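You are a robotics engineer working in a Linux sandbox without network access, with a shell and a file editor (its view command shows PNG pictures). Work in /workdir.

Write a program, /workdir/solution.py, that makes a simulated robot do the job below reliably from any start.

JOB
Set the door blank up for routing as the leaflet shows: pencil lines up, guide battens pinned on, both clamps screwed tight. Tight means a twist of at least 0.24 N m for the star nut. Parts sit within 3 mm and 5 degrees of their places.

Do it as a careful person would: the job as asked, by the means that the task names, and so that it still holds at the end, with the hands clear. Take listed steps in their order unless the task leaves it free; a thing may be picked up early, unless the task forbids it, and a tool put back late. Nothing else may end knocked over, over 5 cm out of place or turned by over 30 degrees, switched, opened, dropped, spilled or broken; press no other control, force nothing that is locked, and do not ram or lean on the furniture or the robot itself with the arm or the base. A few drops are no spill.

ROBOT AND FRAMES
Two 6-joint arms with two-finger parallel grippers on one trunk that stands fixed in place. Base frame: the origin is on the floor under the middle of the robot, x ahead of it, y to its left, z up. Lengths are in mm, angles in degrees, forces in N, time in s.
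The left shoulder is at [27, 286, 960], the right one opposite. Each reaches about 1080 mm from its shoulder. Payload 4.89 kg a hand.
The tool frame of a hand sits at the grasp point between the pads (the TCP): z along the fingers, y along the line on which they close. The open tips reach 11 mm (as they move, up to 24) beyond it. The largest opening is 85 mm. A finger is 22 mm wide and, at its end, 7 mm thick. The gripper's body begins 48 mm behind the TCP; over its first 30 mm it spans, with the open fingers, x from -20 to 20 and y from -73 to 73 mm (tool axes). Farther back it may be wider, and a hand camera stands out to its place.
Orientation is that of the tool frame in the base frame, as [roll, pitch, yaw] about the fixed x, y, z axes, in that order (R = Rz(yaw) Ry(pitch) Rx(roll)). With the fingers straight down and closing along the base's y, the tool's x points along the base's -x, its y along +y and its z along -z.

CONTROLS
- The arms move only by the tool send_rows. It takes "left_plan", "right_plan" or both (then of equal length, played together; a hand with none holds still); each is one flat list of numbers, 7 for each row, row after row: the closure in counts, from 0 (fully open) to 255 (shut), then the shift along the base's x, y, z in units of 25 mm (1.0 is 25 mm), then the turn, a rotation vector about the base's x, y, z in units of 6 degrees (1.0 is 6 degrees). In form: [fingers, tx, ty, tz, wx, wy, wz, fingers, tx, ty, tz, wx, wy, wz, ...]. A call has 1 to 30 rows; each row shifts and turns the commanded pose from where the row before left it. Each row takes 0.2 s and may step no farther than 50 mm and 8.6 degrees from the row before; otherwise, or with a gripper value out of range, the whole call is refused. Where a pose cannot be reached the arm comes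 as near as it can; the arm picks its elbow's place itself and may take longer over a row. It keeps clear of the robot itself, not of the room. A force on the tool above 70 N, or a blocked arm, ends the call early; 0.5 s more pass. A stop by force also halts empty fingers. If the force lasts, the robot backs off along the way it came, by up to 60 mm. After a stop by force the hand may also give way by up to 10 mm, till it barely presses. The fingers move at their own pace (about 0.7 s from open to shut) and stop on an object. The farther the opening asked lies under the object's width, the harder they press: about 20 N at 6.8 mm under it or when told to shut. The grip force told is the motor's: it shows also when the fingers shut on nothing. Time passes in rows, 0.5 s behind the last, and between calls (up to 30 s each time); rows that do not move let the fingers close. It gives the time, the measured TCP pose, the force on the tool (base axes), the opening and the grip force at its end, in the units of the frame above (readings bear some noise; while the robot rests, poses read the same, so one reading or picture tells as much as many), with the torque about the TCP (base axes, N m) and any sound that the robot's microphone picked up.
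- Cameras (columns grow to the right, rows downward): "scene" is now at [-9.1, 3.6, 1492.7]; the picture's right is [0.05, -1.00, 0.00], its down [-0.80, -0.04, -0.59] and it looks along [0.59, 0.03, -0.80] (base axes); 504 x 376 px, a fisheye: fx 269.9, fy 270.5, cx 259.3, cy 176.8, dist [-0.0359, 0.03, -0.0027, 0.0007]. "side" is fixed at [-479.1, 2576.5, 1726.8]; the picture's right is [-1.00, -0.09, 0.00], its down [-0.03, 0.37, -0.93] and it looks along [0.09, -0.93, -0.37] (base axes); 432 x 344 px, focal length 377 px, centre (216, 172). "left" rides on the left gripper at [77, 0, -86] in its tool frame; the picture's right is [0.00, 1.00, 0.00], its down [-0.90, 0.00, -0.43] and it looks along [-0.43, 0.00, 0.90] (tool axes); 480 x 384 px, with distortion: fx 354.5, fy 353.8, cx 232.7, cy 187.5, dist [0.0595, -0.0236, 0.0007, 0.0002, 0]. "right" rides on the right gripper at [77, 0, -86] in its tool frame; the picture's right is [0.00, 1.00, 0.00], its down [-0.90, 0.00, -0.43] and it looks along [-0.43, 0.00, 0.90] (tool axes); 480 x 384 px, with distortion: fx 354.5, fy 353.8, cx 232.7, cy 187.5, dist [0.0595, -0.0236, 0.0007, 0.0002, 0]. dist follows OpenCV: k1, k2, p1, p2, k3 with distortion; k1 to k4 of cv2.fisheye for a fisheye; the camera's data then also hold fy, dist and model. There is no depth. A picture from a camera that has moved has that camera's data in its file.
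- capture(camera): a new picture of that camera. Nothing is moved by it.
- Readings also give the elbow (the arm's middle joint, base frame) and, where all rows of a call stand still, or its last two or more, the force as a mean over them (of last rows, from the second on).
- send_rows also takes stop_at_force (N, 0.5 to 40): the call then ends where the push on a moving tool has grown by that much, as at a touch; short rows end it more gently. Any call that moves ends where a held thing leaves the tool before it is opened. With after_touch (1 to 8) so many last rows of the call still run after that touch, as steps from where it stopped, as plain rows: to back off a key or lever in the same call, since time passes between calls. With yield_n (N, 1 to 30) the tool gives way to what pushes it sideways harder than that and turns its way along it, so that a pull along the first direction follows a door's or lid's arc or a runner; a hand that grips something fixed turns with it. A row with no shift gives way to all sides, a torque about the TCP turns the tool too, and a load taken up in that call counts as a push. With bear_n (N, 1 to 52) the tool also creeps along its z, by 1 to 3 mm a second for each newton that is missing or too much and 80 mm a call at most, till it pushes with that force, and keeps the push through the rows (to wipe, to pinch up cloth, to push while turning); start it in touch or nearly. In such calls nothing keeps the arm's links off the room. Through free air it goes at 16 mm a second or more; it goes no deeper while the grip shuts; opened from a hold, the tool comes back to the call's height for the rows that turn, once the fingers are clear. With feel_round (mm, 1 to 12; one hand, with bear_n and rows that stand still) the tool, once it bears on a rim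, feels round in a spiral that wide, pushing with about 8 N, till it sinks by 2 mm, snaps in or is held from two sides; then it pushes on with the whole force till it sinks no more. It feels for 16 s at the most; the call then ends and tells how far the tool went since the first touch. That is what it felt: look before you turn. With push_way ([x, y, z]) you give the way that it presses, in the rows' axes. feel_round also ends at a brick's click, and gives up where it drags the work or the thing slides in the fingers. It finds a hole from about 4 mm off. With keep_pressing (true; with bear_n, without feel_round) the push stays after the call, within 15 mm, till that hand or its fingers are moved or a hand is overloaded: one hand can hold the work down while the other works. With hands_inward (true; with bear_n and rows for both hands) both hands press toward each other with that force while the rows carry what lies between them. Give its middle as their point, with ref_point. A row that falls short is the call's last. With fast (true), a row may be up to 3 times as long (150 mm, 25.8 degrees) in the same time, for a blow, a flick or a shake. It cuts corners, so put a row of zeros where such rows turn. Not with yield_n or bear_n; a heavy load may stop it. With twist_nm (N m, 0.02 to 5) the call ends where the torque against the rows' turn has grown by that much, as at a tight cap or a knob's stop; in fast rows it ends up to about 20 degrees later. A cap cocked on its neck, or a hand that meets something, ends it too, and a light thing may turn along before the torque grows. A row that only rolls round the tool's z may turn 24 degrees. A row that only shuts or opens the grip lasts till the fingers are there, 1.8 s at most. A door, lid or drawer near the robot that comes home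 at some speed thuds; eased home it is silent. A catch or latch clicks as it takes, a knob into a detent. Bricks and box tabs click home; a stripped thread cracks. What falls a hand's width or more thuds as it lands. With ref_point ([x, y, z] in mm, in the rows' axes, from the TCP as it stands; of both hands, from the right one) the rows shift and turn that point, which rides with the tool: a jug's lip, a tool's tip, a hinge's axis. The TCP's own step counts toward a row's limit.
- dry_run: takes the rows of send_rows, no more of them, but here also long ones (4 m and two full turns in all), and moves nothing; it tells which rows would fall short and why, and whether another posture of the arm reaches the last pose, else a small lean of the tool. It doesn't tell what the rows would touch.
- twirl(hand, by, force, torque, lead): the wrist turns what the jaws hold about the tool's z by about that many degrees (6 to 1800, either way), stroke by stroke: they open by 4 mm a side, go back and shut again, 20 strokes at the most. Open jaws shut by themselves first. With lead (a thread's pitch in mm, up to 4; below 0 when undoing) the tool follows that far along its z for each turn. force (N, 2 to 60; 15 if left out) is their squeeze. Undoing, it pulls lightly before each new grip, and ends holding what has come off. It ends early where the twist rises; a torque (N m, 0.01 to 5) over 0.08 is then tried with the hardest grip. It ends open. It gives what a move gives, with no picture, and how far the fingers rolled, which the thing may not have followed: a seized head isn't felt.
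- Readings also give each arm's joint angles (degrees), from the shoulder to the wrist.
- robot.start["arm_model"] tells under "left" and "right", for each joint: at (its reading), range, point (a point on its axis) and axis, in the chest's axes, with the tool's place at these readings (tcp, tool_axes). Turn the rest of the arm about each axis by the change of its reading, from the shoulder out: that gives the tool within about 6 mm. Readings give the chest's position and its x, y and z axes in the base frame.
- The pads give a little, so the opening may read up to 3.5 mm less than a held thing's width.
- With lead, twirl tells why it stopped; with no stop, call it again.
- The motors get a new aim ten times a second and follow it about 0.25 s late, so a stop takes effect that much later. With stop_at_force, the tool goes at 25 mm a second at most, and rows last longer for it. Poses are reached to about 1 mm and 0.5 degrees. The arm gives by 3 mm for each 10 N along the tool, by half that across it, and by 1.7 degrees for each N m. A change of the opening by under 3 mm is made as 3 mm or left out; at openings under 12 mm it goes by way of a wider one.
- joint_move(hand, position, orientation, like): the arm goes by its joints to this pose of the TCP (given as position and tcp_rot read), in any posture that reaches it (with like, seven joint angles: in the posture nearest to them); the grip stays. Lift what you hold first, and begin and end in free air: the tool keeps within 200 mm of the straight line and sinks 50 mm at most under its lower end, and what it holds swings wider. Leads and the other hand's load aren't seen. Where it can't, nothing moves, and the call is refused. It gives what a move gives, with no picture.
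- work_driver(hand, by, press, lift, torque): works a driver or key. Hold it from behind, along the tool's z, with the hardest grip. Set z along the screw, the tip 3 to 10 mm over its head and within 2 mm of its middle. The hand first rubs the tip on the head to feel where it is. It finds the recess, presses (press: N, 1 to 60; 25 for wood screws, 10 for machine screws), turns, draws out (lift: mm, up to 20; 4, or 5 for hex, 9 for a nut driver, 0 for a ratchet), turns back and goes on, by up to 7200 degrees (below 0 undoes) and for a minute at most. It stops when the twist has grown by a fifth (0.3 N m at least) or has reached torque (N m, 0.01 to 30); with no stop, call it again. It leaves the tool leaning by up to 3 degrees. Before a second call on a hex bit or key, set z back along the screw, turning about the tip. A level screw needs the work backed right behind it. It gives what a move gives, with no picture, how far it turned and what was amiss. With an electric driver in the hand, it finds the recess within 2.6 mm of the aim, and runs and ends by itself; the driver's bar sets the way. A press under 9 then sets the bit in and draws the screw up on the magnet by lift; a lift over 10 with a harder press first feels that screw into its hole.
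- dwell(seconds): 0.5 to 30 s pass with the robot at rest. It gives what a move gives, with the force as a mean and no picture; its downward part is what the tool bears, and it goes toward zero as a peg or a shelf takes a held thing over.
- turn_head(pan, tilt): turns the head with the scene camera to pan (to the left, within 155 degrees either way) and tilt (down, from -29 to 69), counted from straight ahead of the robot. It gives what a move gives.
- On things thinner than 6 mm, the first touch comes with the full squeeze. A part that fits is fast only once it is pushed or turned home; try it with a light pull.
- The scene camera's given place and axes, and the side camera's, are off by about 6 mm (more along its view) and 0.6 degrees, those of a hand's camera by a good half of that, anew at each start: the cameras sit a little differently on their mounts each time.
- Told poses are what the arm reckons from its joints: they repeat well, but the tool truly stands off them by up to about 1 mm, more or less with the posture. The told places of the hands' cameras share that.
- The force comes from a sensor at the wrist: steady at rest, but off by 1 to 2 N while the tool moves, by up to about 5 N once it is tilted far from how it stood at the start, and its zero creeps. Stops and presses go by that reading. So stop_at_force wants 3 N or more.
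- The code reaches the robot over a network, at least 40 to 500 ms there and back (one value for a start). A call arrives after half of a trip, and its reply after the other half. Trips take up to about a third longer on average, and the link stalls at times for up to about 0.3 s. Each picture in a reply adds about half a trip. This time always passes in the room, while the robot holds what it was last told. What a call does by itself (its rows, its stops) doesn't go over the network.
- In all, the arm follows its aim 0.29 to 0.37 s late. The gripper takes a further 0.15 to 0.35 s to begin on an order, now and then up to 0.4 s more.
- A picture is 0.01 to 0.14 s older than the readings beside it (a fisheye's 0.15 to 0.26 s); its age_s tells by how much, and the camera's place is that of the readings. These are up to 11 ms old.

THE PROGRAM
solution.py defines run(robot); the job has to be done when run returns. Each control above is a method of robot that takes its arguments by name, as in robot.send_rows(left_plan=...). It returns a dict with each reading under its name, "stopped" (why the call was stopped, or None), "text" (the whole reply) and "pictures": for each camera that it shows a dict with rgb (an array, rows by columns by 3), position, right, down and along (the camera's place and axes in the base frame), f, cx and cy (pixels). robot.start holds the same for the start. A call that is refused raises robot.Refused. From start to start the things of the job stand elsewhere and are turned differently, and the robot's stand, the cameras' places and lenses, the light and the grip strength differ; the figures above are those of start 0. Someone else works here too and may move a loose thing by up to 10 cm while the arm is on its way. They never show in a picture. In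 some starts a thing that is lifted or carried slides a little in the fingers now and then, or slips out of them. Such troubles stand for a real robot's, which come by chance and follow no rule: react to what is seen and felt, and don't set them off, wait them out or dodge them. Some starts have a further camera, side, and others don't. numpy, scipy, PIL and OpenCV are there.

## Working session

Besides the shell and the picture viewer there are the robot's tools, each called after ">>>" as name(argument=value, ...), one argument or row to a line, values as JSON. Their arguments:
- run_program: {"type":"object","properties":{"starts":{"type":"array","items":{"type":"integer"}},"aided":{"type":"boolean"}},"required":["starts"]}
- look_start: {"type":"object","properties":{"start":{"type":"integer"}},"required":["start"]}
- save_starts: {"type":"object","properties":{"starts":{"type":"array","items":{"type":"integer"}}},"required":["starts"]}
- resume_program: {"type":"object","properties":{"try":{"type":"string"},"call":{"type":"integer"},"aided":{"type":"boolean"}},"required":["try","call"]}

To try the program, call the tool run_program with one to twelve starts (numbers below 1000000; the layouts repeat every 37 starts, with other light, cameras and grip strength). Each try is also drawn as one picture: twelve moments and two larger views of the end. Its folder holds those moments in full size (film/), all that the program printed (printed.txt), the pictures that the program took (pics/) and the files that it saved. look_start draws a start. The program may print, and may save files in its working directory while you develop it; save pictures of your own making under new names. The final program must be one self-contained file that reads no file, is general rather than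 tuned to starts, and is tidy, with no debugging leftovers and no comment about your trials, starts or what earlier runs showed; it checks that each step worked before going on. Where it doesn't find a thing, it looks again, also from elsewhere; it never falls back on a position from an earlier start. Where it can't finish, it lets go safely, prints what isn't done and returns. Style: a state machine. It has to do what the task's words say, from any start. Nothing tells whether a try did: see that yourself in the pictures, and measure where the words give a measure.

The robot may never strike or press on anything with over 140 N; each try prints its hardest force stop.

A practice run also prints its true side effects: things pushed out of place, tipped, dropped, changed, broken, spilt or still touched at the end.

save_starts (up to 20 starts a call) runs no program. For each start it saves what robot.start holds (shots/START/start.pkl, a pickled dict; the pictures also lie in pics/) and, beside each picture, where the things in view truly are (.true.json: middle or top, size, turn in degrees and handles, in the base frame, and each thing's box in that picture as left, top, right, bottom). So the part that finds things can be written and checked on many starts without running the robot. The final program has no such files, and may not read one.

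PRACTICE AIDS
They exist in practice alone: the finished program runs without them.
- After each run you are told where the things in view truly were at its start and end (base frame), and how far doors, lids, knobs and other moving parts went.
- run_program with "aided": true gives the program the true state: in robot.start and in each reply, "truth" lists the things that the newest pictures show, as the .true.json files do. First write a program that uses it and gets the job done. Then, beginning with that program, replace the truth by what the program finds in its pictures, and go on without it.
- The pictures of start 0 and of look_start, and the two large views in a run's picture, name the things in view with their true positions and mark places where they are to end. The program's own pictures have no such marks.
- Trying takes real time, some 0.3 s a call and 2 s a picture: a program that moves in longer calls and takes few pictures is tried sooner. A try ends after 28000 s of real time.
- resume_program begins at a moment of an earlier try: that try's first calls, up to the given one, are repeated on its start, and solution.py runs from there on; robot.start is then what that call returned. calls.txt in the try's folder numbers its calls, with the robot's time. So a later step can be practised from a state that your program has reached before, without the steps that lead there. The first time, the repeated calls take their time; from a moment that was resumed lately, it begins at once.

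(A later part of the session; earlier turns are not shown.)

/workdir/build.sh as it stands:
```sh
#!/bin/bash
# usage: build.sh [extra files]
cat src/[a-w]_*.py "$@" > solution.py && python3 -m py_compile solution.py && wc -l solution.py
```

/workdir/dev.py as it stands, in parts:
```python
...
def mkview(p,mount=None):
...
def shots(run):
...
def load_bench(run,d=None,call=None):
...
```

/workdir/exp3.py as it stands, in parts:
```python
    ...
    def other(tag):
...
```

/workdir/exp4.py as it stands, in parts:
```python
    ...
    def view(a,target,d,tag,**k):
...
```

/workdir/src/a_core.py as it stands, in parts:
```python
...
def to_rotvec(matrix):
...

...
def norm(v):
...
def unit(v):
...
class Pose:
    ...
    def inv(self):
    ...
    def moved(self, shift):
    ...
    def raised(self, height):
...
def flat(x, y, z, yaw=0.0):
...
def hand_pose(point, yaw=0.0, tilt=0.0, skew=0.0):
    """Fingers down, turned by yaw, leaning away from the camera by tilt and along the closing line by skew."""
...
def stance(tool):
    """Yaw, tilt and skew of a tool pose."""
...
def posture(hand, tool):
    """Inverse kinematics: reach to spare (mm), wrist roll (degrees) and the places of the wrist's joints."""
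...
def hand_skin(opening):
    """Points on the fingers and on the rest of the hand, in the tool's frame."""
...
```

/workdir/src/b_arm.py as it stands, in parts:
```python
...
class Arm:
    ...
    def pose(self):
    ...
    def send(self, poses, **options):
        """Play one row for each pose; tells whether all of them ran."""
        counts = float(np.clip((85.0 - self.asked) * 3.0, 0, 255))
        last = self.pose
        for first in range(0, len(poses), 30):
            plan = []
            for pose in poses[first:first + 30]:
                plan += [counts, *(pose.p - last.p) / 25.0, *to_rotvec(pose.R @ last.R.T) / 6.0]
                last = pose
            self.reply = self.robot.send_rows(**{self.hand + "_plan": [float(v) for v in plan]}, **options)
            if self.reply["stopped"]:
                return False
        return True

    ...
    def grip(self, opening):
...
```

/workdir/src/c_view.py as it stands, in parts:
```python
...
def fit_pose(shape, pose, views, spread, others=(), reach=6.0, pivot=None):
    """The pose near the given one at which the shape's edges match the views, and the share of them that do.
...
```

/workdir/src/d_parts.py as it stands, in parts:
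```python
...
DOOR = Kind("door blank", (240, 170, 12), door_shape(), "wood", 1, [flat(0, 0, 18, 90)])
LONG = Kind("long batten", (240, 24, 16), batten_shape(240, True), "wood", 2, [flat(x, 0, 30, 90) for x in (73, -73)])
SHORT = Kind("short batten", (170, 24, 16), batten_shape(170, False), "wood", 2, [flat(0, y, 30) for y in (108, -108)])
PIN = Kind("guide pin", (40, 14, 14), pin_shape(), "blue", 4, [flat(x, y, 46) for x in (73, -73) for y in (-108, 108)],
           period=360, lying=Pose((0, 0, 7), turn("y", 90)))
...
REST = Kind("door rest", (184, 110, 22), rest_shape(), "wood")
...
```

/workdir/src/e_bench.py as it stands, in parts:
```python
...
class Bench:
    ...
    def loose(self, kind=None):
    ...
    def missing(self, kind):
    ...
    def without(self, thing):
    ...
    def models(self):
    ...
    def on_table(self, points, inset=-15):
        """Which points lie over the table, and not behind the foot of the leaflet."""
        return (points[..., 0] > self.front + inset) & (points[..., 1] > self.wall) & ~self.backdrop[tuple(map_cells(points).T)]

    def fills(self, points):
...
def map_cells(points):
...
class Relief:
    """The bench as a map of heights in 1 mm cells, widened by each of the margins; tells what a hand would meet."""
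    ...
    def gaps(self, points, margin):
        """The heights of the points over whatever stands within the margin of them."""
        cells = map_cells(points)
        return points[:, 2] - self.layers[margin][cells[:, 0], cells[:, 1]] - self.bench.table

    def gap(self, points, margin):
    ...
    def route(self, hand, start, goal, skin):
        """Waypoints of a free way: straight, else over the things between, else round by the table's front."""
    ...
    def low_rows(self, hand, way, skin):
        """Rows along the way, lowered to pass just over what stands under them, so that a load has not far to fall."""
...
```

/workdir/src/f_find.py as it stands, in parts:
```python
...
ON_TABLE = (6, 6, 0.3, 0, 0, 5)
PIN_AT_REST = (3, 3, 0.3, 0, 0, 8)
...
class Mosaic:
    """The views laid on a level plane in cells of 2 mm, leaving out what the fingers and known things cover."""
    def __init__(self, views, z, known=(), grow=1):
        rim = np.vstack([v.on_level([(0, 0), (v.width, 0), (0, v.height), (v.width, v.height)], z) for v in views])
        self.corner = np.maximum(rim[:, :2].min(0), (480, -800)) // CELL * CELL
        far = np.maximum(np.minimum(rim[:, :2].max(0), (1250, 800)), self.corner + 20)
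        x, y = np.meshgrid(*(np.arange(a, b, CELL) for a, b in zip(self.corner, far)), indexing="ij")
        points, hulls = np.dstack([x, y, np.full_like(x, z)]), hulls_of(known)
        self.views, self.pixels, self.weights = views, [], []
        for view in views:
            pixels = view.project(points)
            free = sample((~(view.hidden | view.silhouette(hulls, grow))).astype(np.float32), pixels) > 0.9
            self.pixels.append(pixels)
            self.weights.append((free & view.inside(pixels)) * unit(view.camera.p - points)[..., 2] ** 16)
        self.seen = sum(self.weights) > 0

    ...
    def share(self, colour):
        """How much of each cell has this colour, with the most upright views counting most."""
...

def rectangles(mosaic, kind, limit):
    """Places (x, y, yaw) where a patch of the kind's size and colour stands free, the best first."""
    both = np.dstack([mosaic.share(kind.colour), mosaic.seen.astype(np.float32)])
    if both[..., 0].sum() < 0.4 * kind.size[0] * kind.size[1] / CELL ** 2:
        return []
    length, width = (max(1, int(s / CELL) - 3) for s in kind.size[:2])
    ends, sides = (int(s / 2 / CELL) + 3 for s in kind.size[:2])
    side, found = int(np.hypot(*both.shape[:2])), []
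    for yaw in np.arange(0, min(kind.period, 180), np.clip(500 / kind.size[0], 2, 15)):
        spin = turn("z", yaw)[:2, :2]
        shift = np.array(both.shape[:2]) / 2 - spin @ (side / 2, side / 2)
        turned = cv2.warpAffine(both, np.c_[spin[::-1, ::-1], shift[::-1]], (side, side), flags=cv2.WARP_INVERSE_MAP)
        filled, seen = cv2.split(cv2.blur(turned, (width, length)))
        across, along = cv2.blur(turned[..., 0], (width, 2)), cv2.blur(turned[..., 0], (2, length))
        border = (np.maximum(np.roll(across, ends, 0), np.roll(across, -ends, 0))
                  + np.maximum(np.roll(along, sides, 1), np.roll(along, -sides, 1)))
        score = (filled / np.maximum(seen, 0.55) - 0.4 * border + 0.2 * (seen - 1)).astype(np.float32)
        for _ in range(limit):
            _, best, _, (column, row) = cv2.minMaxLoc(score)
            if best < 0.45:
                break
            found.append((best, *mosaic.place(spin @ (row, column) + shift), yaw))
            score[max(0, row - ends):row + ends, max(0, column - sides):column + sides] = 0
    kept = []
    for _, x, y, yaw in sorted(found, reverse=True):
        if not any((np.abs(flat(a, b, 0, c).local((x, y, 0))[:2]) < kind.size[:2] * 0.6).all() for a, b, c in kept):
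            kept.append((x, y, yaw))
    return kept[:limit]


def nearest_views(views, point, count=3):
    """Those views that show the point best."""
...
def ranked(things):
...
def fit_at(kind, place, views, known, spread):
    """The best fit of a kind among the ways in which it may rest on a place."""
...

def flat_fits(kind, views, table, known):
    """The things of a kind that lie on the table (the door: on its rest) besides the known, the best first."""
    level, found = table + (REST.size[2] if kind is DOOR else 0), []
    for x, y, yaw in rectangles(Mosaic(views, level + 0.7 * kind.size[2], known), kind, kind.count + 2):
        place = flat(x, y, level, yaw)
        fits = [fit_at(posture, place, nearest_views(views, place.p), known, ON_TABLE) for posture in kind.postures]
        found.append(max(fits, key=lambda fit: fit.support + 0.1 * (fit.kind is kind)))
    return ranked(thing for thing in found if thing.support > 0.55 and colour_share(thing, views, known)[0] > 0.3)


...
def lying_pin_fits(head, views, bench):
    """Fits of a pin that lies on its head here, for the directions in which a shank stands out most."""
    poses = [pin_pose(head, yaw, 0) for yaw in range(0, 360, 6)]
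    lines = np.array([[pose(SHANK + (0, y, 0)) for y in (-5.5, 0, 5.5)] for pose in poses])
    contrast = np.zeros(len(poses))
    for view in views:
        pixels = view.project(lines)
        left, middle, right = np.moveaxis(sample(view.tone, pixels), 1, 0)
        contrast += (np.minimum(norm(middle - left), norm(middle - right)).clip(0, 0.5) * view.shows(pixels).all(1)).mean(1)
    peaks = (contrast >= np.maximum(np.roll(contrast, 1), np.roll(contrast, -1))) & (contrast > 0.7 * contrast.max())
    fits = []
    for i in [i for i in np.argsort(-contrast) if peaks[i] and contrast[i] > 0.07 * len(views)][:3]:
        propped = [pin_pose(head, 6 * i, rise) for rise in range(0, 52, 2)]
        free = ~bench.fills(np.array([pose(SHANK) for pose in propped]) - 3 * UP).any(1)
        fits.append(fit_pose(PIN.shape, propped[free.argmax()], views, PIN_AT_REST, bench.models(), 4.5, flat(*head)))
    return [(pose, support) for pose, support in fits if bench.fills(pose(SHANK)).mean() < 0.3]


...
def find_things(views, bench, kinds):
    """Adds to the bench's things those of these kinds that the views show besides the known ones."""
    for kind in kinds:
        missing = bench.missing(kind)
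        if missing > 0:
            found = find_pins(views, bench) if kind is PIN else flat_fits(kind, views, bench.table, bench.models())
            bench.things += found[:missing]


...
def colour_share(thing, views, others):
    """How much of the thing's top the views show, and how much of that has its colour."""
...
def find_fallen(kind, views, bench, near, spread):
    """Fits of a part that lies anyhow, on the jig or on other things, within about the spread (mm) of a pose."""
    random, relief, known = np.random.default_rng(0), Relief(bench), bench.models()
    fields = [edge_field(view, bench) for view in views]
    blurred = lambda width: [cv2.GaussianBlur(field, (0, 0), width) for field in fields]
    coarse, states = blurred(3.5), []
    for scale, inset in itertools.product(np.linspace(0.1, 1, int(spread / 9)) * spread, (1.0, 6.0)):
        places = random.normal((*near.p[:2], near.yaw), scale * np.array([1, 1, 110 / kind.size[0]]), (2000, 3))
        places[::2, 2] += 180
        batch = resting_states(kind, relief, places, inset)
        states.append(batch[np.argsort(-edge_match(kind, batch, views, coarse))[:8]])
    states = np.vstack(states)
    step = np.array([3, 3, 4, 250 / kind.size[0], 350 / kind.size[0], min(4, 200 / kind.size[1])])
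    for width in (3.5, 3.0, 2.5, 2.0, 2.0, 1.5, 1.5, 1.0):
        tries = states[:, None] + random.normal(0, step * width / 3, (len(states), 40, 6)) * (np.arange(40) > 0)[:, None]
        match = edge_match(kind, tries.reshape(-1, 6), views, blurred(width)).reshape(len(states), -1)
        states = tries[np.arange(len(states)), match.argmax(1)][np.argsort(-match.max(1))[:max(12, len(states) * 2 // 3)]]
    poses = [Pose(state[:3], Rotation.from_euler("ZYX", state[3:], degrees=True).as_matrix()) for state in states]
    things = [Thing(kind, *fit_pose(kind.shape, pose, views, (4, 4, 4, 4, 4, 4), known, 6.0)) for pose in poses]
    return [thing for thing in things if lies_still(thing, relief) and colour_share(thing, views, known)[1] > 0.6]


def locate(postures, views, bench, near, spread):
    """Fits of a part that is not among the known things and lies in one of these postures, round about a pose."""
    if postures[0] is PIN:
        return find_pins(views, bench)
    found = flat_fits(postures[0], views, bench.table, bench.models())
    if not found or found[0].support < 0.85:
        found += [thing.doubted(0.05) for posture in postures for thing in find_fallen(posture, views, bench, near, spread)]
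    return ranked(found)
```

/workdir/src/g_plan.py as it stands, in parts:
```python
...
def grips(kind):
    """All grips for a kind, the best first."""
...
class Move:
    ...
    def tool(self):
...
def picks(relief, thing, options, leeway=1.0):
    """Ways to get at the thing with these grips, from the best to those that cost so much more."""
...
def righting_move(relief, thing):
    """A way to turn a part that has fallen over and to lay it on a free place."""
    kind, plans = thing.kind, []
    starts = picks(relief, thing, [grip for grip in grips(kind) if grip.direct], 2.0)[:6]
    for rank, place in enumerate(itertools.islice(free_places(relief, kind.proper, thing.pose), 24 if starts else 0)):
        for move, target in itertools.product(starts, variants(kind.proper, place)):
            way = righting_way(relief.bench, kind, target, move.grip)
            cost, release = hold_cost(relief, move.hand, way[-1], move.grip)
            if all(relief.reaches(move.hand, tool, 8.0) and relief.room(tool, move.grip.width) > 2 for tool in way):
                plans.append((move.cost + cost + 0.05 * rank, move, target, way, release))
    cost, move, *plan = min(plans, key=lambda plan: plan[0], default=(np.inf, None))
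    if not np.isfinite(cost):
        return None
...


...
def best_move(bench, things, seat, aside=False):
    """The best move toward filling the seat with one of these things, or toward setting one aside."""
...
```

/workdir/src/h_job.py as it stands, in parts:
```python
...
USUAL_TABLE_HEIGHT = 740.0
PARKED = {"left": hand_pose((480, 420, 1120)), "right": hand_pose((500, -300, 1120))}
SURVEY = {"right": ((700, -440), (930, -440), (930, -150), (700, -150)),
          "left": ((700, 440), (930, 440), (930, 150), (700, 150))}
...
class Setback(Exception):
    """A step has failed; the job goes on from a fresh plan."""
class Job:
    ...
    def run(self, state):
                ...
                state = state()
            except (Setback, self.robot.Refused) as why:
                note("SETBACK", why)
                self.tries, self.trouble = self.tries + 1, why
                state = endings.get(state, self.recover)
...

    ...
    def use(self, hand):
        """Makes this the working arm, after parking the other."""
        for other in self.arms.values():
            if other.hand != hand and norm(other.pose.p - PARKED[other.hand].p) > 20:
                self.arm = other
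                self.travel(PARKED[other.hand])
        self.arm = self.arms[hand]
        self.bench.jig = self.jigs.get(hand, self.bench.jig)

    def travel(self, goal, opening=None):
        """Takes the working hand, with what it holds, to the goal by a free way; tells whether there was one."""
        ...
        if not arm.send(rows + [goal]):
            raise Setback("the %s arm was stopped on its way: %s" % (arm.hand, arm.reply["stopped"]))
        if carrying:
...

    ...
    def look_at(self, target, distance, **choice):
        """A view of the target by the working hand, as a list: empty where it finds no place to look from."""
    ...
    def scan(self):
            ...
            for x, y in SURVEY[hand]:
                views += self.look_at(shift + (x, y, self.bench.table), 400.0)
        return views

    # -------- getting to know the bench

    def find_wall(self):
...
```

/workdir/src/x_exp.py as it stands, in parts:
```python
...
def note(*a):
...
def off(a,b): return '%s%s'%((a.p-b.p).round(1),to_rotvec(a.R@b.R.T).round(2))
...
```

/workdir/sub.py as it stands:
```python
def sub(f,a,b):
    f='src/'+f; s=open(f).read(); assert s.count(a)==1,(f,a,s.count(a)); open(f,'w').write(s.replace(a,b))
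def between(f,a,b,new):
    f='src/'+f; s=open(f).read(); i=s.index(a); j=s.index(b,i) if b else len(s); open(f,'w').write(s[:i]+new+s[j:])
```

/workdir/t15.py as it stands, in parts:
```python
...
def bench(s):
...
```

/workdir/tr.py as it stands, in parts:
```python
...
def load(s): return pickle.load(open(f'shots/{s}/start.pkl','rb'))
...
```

View /workdir/v/a.png

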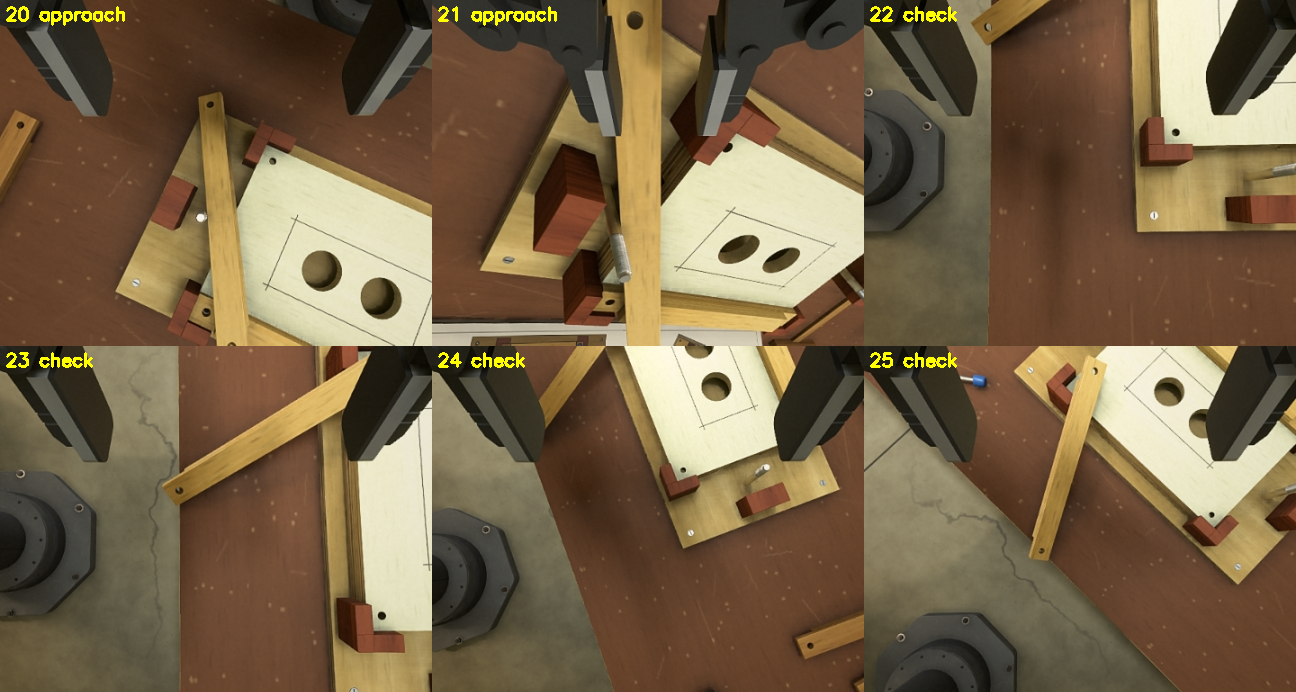

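```bash
cd /workdir && cat > t41.py <<'E'
exec(open('dev.py').read())
R='runs/024_start4'; S=shots(R)
b=load_bench(R,S[21]['job']); t=[t for t in b.loose(LONG)][0]
m=best_move(b,[t],LONG.seats[1]); print(m.hand,m.target,stance(m.tool))
rel=Relief(b.without(t)); held=m.grip.pose.inv(); skin=np.vstack([*hand_skin(24),held(t.kind.skin)])
way=rel.route('left',m.tool.raised(30),m.way[0],skin); rows=rel.low_rows('left',way,skin); print(len(way),len(rows))
for w in rows[::3]:
    r,roll,j=posture(m.hand,w); print(w.p.round(),stance(w).round(),round(r),round(roll),round(np.degrees(np.arccos(unit(j[1]-j[0])@w.R[:,2]))), j[0].round())
E
python3 t41.py; cat runs/024_start4/printed.txt | head; ls runs/024_start4/film
```

```text
left (666.3, -109.9, 740.4; yaw -90.00, lean 0.00) [-174.92  -61.35  -31.99]
5 44
[ 743. -177.  824.] [-175.  -61.  -32.] 23 -113 156 [ 599. -161.  911.]
[ 708. -147.  828.] [-175.  -61.  -32.] 68 -112 156 [ 565. -132.  917.]
[638. -87. 809.] [-175.  -61.  -32.] 157 -110 156 [497. -72. 900.]
[604. -59. 809.] [-174.  -59.  -31.] 196 -107 154 [469. -45. 914.]
[610. -69. 848.] [-166.  -48.  -28.] 158 -102 143 [ 509.  -61. 1006.]
[616. -79. 890.] [-158.  -37.  -25.] 113 -100 132 [ 553.  -66. 1089.]
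[622. -88. 911.] [-150.  -25.  -22.] 76 -99 120 [ 597.  -58. 1140.]
[628. -98. 930.] [-142.  -14.  -19.] 49 -99 108 [ 637.  -37. 1179.]
[ 634. -108.  946.] [-134.   -3.  -16.] 36 -98 95 [ 668.   -4. 1205.]
[ 640. -118.  962.] [-126.    9.  -13.] 37 -97 83 [ 688.   37. 1219.]
[ 646. -128.  978.] [-118.   20.  -10.] 52 -94 70 [ 694.   82. 1221.]
[ 651. -138.  994.] [-110.   32.   -7.] 82 -89 58 [ 686.  126. 1209.]
[ 657. -148.  998.] [-102.   43.   -4.] 128 -80 47 [ 666.  165. 1168.]
[ 663. -157.  992.] [-94.  54.  -1.] 177 -64 38 [ 641.  190. 1099.]
[ 666. -162.  977.] [-90.  60.   0.] 197 -53 36 [ 632.  196. 1045.]
Not done: 2 x short batten
Not done: 4 x guide pin
Not done: 2 x clamp bar
Not done: 2 x star nut
seated 5 calls 319 real 553 ['a long batten was not found;'] caught 0
00_0s.png
01_26s.png
02_59s.png
03_101s.png
04_135s.png
05_175s.png
06_221s.png
07_277s.png
08_350s.png
09_484s.png
10_613s.png
11_738s.png
```

```bash
cd /workdir && cp solution.py keep.py && cat > solution.py <<'E'
def run(robot):
    print(robot.start['text'][:1200]); print(robot.start['stopped'])
E
```

```text
(no output)
```

>>> resume_program(
  try="024_start4",
  call=245,
)

```text
start 4: the program ran to its end; ended at 539 s after 0 calls; force stops 0; side effects: rout long0 is still touched; picture: runs/025_start4/film.png
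truly, at the start (base frame, mm): door blank middle [966.0, 344.0, 768.0], turned 3.0 degrees; guide pin middle [805.0, 250.0, 747.0], turned -66.0 degrees; guide pin middle [655.0, 409.0, 747.0], turned 20.0 degrees; guide pin middle [690.0, 241.0, 747.0], turned -145.0 degrees; backing strip middle [649.0, 143.0, 749.0], turned -89.0 degrees; long guide batten middle [862.0, -247.0, 748.0], turned 2.0 degrees; short guide batten middle [907.0, -346.0, 748.0], turned -91.0 degrees; clamp bar middle [782.0, -460.0, 746.0], turned -23.0 degrees; backing strip middle [666.0, -148.0, 749.0], turned -89.0 degrees; long guide batten middle [773.0, -298.0, 748.0], turned 1.0 degrees; short guide batten middle [951.0, -404.0, 748.0], turned -82.0 degrees; clamp bar middle [977.0, -492.0, 746.0], turned 115.0 degrees; star nut middle [699.0, -369.0, 750.0], turned 60.0 degrees; star nut middle [669.0, -496.0, 750.0], turned -23.0 degrees; guide pin block middle [767.0, 338.0, 751.0], turned -67.0 degrees
truly, at the end (base frame, mm): door blank middle [840.0, 9.0, 779.0], turned -90.0 degrees; guide pin middle [805.0, 250.0, 747.0], turned -66.0 degrees; guide pin middle [655.0, 409.0, 747.0], turned 20.0 degrees; guide pin middle [690.0, 241.0, 747.0], turned -145.0 degrees; guide pin middle [637.0, 497.0, 747.0], turned -143.0 degrees; backing strip middle [897.0, 9.0, 764.0], turned -90.0 degrees; long guide batten middle [684.0, -8.0, 853.0], turned 41.0 degrees; short guide batten middle [907.0, -346.0, 748.0], turned -91.0 degrees; clamp bar middle [782.0, -460.0, 746.0], turned -23.0 degrees; backing strip middle [783.0, 9.0, 764.0], turned -90.0 degrees; long guide batten middle [914.0, 9.0, 793.0], turned 90.0 degrees; short guide batten middle [951.0, -404.0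, 748.0], turned -82.0 degrees; clamp bar middle [977.0, -492.0, 746.0], turned 115.0 degrees; star nut middle [699.0, -369.0, 750.0], turned 60.0 degrees; star nut middle [669.0, -496.0, 750.0], turned -23.0 degrees
clock: 538.6
left_position: [615.7, -76.9, 882.9]
left_tcp_rot: [-153.5, -39.1, 20.8]
left_contact_force: [-0.9, -2.0, -1.4]
left_torque: [0.24, -0.13, -0.07]
left_gripper_width: 24.0
left_grasp_force: 19.8
left_joint angles: [44.5, 50.6, 0.0, 62.7, 99.6, 134.3, -99.5]
left_elbow: [288.9, 185.1, 1229.9]
left hand out of reach, approached as far as the arm can: row 16 (row 16: the arm would meet the other arm; short by 8.0 mm and 2.0 degrees)
right_position: [500.3, -300.3, 1119.2]
right_tcp_rot: [180.0, -0.3, 179.9]
right_contact_force: [0.3, 0.4, 0.0]
right_torque: [-0.06, 0.04, 0.0]
right_gripper_width: 85.2
right_grasp_force: 0.0
right_joint angles: [-1.8, -7.3, 0.0, 100.1, 92.5, 90.0, -1.7]
right_elbow: [6.1, -411.1, 1382.1]
left joints allow a turn about the tool's z of: [70.0, -270.0]
chest position: [0.1, 0.1, 959.9]
chest axes: [[1.0, 0.0, 0.0], [0.0, 1.0, 0.0], [0.0, 0.0, 1.0]]
head pan, tilt: [-2.9, 42.0]
None
```

```bash
cd /workdir && cp keep.py solution.py && cat > e1.py <<'E'
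exec(open('sub.py').read())
sub('b_arm.py','''        """Play one row for each pose; tells whether all of them ran."""''','''        """Plays one row for each pose; tells whether all of them ran and took the arm there."""''')
sub('b_arm.py','''            if self.reply["stopped"]:
''','''            if self.reply["stopped"] or norm(self.pose.p - last.p) > 6 or norm(to_rotvec(self.pose.R @ last.R.T)) > 4:
''')
sub('h_job.py','''PARKED = {"left": hand_pose((480, 420, 1120)), "right": hand_pose((500, -300, 1120))}
''','''PARKED = {"left": hand_pose((440, 460, 1220)), "right": hand_pose((440, -370, 1220))}
''')
between('h_job.py','        for other in self.arms.values():\n            if other.hand != hand','        self.arm = self.arms[hand]','''        for other in self.arms.values():
            parked = PARKED[other.hand].moved((0, max(0.0, self.bench.wall + 235 - PARKED[other.hand].p[1]), 0))
            if other.hand != hand and norm(other.pose.p - parked.p) > 30:
                self.arm = other
                if not self.travel(parked):
                    raise Setback("there was no way to park the %s arm" % other.hand)
''')
sub('h_job.py','''raise Setback("the %s arm was stopped on its way: %s" % (arm.hand, arm.reply["stopped"]))''','''note(arm.reply["stopped"], off(arm.pose, goal), [l for l in arm.reply["text"].split("\\n") if "out of reach" in l])
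            raise Setback("the %s arm was stopped on its way" % arm.hand)''')
sub('g_plan.py','''    starts = picks(relief, thing, [grip for grip in grips(kind) if grip.direct], 2.0)[:6]
''','''    starts = picks(relief, thing, [grip for grip in grips(kind) if grip.direct and thing.pose.lean < 8], 2.0)[:6]
''')
sub('e_bench.py','''        return (points[..., 0] > self.front + inset) & (points[..., 1] > self.wall) & ~self.backdrop[tuple(map_cells(points).T)]
''','''        cells = map_cells(points)
        return (points[..., 0] > self.front + inset) & (points[..., 1] > self.wall) & ~self.backdrop[cells[..., 0], cells[..., 1]]
''')
sub('f_find.py','''        self.views, self.pixels, self.weights = views, [], []
''','''        self.views, self.points, self.pixels, self.weights = views, points, [], []
''')
sub('f_find.py','''def rectangles(mosaic, kind, limit):
    """Places (x, y, yaw) where a patch of the kind's size and colour stands free, the best first."""
    both = np.dstack([mosaic.share(kind.colour), mosaic.seen.astype(np.float32)])
''','''def rectangles(mosaic, kind, limit, within=True):
    """Places (x, y, yaw) where a patch of the kind's size and colour stands free, the best first."""
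    both = np.dstack([mosaic.share(kind.colour) * within, mosaic.seen]).astype(np.float32)
''')
between('f_find.py','def flat_fits(','SHANK = ','''def flat_fits(kind, views, bench):
    """The things of a kind that lie on the table (the door: on its rest) besides the known, the best first."""
    level, known, fits, found = bench.table + (REST.size[2] if kind is DOOR else 0), bench.models(), [], []
    for outline in (kind, *(posture for posture in kind.postures if posture.size[1] < kind.size[1])):
        if sum(fit.support > 0.85 for fit in fits) < bench.missing(kind):
            mosaic = Mosaic(views, level + 0.7 * outline.size[2], known)
            for x, y, yaw in rectangles(mosaic, outline, kind.count + 2, bench.on_table(mosaic.points)):
                place = flat(x, y, level, yaw)
                options = [fit_at(posture, place, nearest_views(views, place.p), known, ON_TABLE) for posture in kind.postures]
                fits.append(max(options, key=lambda fit: fit.support + 0.1 * (fit.kind is kind)))
    for fit in ranked(fits):
        if (fit.support > 0.55 and colour_share(fit, views, known)[0] > 0.3
                and all(norm(fit.pose.p - other.pose.p) > 12 for other in found)):
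            found.append(fit)
    return found


''')
sub('f_find.py','flat_fits(kind, views, bench.table, bench.models())','flat_fits(kind, views, bench)')
sub('f_find.py','flat_fits(postures[0], views, bench.table, bench.models())','flat_fits(postures[0], views, bench)')
sub('f_find.py','''        places[::2, 2] += 180
''','''        places[::2, 2] += 180
        places[::3, 2] += random.uniform(0, 360, len(places[::3]))
''')
E
python3 e1.py && ./build.sh src/x_exp.py src/y_resume.py; cat > t41.py <<'E'
exec(open('dev.py').read())
import time
R='runs/022_start10'; S=shots(R)
b=load_bench(R,S[8]['job']); V=[mkview(s) for s in S[:8]]
t0=time.time(); print([(t,t.kind.size,t.support) for t in flat_fits(SHORT,V,b)],time.time()-t0)
for R,i in (('runs/021_start7',8),('runs/024_start4',8),('runs/024_start4',18)):
    S=shots(R); b=load_bench(R,S[i]['job']); V=[mkview(s) for s in S[i:i+2]]; t0=time.time()
    print([(t,LONG.postures.index(t.kind),round(t.support,2)) for t in locate(LONG.postures,V,b,b.jig,150.0)[:3]],time.time()-t0)
E
python3 t41.py; cat t37.py | head -30
```

```text
2168 solution.py
[(short batten at (760.7, -301.2, 739.4; yaw 124.49, lean 0.00), array([170.,  16.,  24.]), 0.8714197278022766)] 3.5916876792907715
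[(long batten at (871.6, -53.2, 784.7; yaw -92.86, lean 0.98), 1, 0.9), (long batten at (871.5, -53.2, 784.7; yaw -92.85, lean 0.73), 1, 0.9), (long batten at (871.5, -53.2, 784.7; yaw -92.84, lean 0.62), 1, 0.89)] 23.337005853652954
[(long batten at (779.2, -119.9, 797.3; yaw 34.10, lean 64.27), 1, 0.53), (long batten at (771.0, -139.9, 781.1; yaw -140.11, lean 63.12), 0, 0.48), (long batten at (775.3, -133.0, 788.1; yaw -137.00, lean 62.26), 0, 0.45)] 23.576436281204224
[(long batten at (830.0, -119.6, 782.2; yaw -150.17, lean 21.00), 1, 0.9), (long batten at (830.0, -119.6, 782.2; yaw 29.82, lean 21.01), 1, 0.9), (long batten at (830.0, -119.6, 782.2; yaw 29.82, lean 21.02), 1, 0.9)] 23.388609647750854
import sys,time
exec(open('dev.py').read())
cases=pickle.load(open('falls.pkl','rb'))
def name(t): return 'posture%d'%t.kind.proper.postures.index(t.kind)
sel=eval(sys.argv[1]) if len(sys.argv)>1 else range(len(cases))
for n in sel:
    c=cases[n]; kind=KINDS[c['kind']]; b=load_bench(c['run'],c['d'])
    if kind is PIN and len(sys.argv)<3: continue
    for k in range(0,len(c['shots']),2):
        V=[mkview(s) for s in c['shots'][k:k+2]]; t0=time.time()
        F=ranked(locate(kind,V,b,Pose(*c['near']),(70,110,150)[k//2]))
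        T=c['truth']; o=[]
        for p in kind.postures:
            f=[t for t in F if t.kind is p][:1]
            o+=['%s %.2f d%.1f lean %.0f%s'%(name(t),t.support,norm(centre(t)-T['centre']),t.pose.lean,'*'*(t is F[0])) for t in f]
        print(n,k,c['kind'],T['centre'],T['tilt'],o,'%.1fs'%(time.time()-t0),flush=True)
```

```bash
cd /workdir && sed -i 's/locate(kind,V/locate(kind.postures,V/' t37.py && python3 - <<'E'
exec(open('dev.py').read())
cases=pickle.load(open('falls.pkl','rb'))
print([n for n,c in enumerate(cases) if c['kind']=='guide pin'],len(cases))
E
python3 t37.py "[n for n,c in enumerate(cases) if c['kind']=='guide pin']" pins | cut -c1-200 > p0.txt
cat > e1.py <<'E'
exec(open('sub.py').read())
sub('f_find.py','''        fits.append(fit_pose(PIN.shape, propped[free.argmax()], views, PIN_AT_REST, bench.models(), 4.5, flat(*head)))
''','''        fits += [fit_pose(PIN.shape, propped[k], views, PIN_AT_REST, bench.models(), 4.5, flat(*head)) for k in {0, free.argmax()}]
''')
E
python3 e1.py; python3 t37.py "[n for n,c in enumerate(cases) if c['kind']=='guide pin']" pins | cut -c1-200 > p1.txt; paste -d'\n' p0.txt p1.txt | sed 's/guide pin//; s/ [0-9.]*s$//' | uniq
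```

```text
[3, 4, 12, 13, 14, 15, 23, 24, 25, 34, 35, 36, 37] 51
3 0  [766.0, 465.0, 747.0] 90 ['posture0 0.67 d1.7 lean 90*']
4 0  [782.0, 406.0, 747.0] 90 ['posture0 0.61 d1.9 lean 90*']
12 0  [747.0, 337.0, 747.0] 90 ['posture0 0.69 d0.5 lean 90*']
13 0  [876.0, 217.0, 747.0] 90 ['posture0 0.60 d0.6 lean 90*']
14 0  [675.0, 18.0, 747.0] 90 ['posture0 0.68 d1.6 lean 90*']
15 0  [714.0, -15.0, 747.0] 90 ['posture0 0.65 d0.9 lean 90*']
23 0  [784.0, -104.0, 792.0] 90 ['posture0 0.64 d2.0 lean 90*']
24 0  [799.0, 411.0, 747.0] 90 ['posture0 0.68 d1.2 lean 90*']
25 0  [662.0, -44.0, 747.0] 90 ['posture0 0.55 d1.2 lean 90*']
34 0  [789.0, 273.0, 747.0] 90 ['posture0 0.60 d1.1 lean 90*']
35 0  [635.0, 432.0, 747.0] 90 ['posture0 0.74 d1.0 lean 90*']
36 0  [730.0, 95.0, 755.0] 119 ['posture0 0.83 d0.8 lean 122*']
37 0  [664.0, -82.0, 747.0] 90 ['posture0 0.67 d1.1 lean 90*']
```

```bash
cd /workdir && grep -n twirl runs/023_start10/calls.txt | tail -3; ./build.sh src/x_exp.py; cp solution.py keep.py; cat > solution.py <<'E'
import numpy as np
def run(robot):
    print(robot.start['text'][:300]); print(robot.start['stopped'])
    r=robot.send_rows(right_plan=[255,0,0,0,0,0,0]*3); print(r['right_gripper_width'],r['right_torque'],r['right_tcp_rot'])
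    for i in range(8):
        r=robot.send_rows(right_plan=[255,0,0,0,0,0,-0.25]+[255,0,0,0,0,0,0]*3); print(r['right_gripper_width'],r['right_torque'],r['right_tcp_rot'],r['right_grasp_force'])
    for i in range(14):
        r=robot.send_rows(right_plan=[255,0,0,0,0,0,0.25]+[255,0,0,0,0,0,0]*3); print('undo',r['right_torque'],r['right_tcp_rot'])
E
```

```text
638:638 1364.0 s twirl
640:640 1438.6 s twirl
642:642 1460.0 s twirl
2167 solution.py
```

>>> resume_program(
  try="023_start10",
  call=642,
)

```text
start 10: the program ran to its end; ended at 1500 s after 23 calls; force stops 0; side effects: rout nut1 is still touched; picture: runs/026_start10/film.png
truly, at the start (base frame, mm): door blank middle [850.0, 275.0, 768.0], turned 0.0 degrees; guide pin middle [824.0, 408.0, 747.0], turned -170.0 degrees; guide pin middle [956.0, 162.0, 747.0], turned 154.0 degrees; guide pin middle [598.0, 89.0, 747.0], turned 57.0 degrees; guide pin middle [658.0, 425.0, 747.0], turned -115.0 degrees; backing strip middle [670.0, 95.0, 749.0], turned -90.0 degrees; long guide batten middle [837.0, -277.0, 748.0], turned -4.0 degrees; short guide batten middle [696.0, -488.0, 748.0], turned -177.0 degrees; clamp bar middle [898.0, -539.0, 746.0], turned 99.0 degrees; backing strip middle [652.0, -179.0, 749.0], turned -94.0 degrees; long guide batten middle [799.0, -336.0, 748.0], turned 0.0 degrees; short guide batten middle [977.0, -416.0, 748.0], turned -63.0 degrees; clamp bar middle [749.0, -424.0, 746.0], turned -101.0 degrees; star nut middle [633.0, -489.0, 750.0], turned -59.0 degrees; star nut middle [815.0, -467.0, 750.0], turned 155.0 degrees; guide pin block middle [670.0, 315.0, 751.0], turned -90.0 degrees
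truly, at the end (base frame, mm): door blank middle [840.0, -40.0, 779.0], turned 90.0 degrees; guide pin middle [913.0, -148.0, 793.0], turned 74.0 degrees; backing strip middle [783.0, -40.0, 764.0], turned -90.0 degrees; long guide batten middle [766.0, -41.0, 793.0], turned 90.0 degrees; short guide batten middle [761.0, -301.0, 752.0], turned -145.0 degrees; clamp bar middle [880.0, -272.0, 746.0], turned 168.0 degrees; long guide batten middle [913.0, -40.0, 793.0], turned 90.0 degrees; short guide batten middle [840.0, 67.0, 793.0], turned -90.0 degrees; clamp bar middle [839.0, 107.0, 807.0], turned -90.0 degrees; star nut middle [840.0, -186.0, 823.0], turned 124.0 degrees; leaflet middle [1119.0, 12.0, 873.0], turned -90.0 degrees; guide pin block middle [670.0, 315.0, 751.0], turned -90.0 degrees
truly, parts that move: green box right inner wall turns from 90 (shut) to 0 (open) degrees: 0 at the start, 0 to 0 on the way, 0 at the end
clock: 1461.0
left_position: [480.2, 419.0, 1118.9]
left_tcp_rot: [180.0, 0.0, -179.8]
left_contact_force: [-0.5, -1.7, 0.6]
left_mean force: [-0.43, -1.56, 0.67]
left_torque: [0.25, -0.07, -0.02]
left_gripper_width: 85.3
left_grasp_force: 0.1
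left_joint angles: [-18.5, -12.7, 0.0, 104.7, 92.0, 90.0
the twist at the wrist rose to the torque asked for
34.9 [0.08, 0.08, 0.01] [179.7, 0.4, 81.4]
34.9 [0.03, 0.02, 0.36] [179.7, 0.4, 80.5] 42.2
34.9 [0.07, 0.04, 0.36] [179.7, 0.4, 79.0] 41.7
34.9 [0.08, 0.11, 0.66] [179.7, 0.4, 78.2] 41.7
34.9 [0.1, 0.04, 0.61] [179.7, 0.5, 76.7] 41.7
34.9 [0.04, 0.02, 0.54] [179.7, 0.5, 75.0] 41.7
34.9 [0.07, 0.06, 0.52] [179.7, 0.5, 73.4] 41.5
34.9 [0.08, 0.09, 0.53] [179.8, 0.5, 71.8] 41.3
34.9 [0.1, 0.08, 0.46] [179.8, 0.5, 70.1] 41.3
undo [0.1, 0.1, -0.29] [179.7, 0.5, 70.3]
undo [0.14, -0.01, -0.34] [179.7, 0.5, 71.7]
undo [-0.02, 0.05, -0.32] [179.7, 0.5, 73.2]
undo [0.03, 0.04, -0.32] [179.7, 0.5, 74.7]
undo [0.1, 0.03, -0.34] [179.7, 0.5, 76.1]
undo [0.07, 0.08, -0.29] [179.7, 0.5, 77.9]
undo [0.1, 0.06, -0.29] [179.7, 0.5, 79.4]
undo [0.08, 0.09, -0.28] [179.8, 0.5, 80.9]
undo [0.12, 0.04, -0.26] [179.8, 0.5, 82.5]
undo [0.05, 0.08, -0.24] [179.8, 0.5, 84.2]
undo [0.04, 0.05, -0.2] [179.8, 0.5, 85.3]
undo [0.03, -0.01, -0.19] [179.8, 0.5, 87.1]
undo [0.09, 0.07, -0.18] [179.8, 0.5, 88.5]
undo [0.09, 0.1, -0.14] [179.8, 0.5, 90.4]
```

```bash
cd /workdir && cat > e1.py <<'E'
exec(open('sub.py').read())
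sub('h_job.py','''                views += self.look_at(shift + (x, y, self.bench.table), 400.0)
        return views
''','''                views += self.look_at(shift + (x, y, self.bench.table), 400.0)
            if not any(view.hand == hand for view in views):
                raise Setback("the %s hand found no place to look from" % hand)
        return views
''')
sub('h_job.py','''            except (Setback, self.robot.Refused) as why:
                note("SETBACK", why)
''','''            except (Setback, self.robot.Refused, ValueError, cv2.error) as why:
                note("SETBACK", why, "" if isinstance(why, Setback) else traceback.format_exc()[-700:])
''')
E
python3 e1.py && ./build.sh src/x_exp.py
```

```text
2169 solution.py
```

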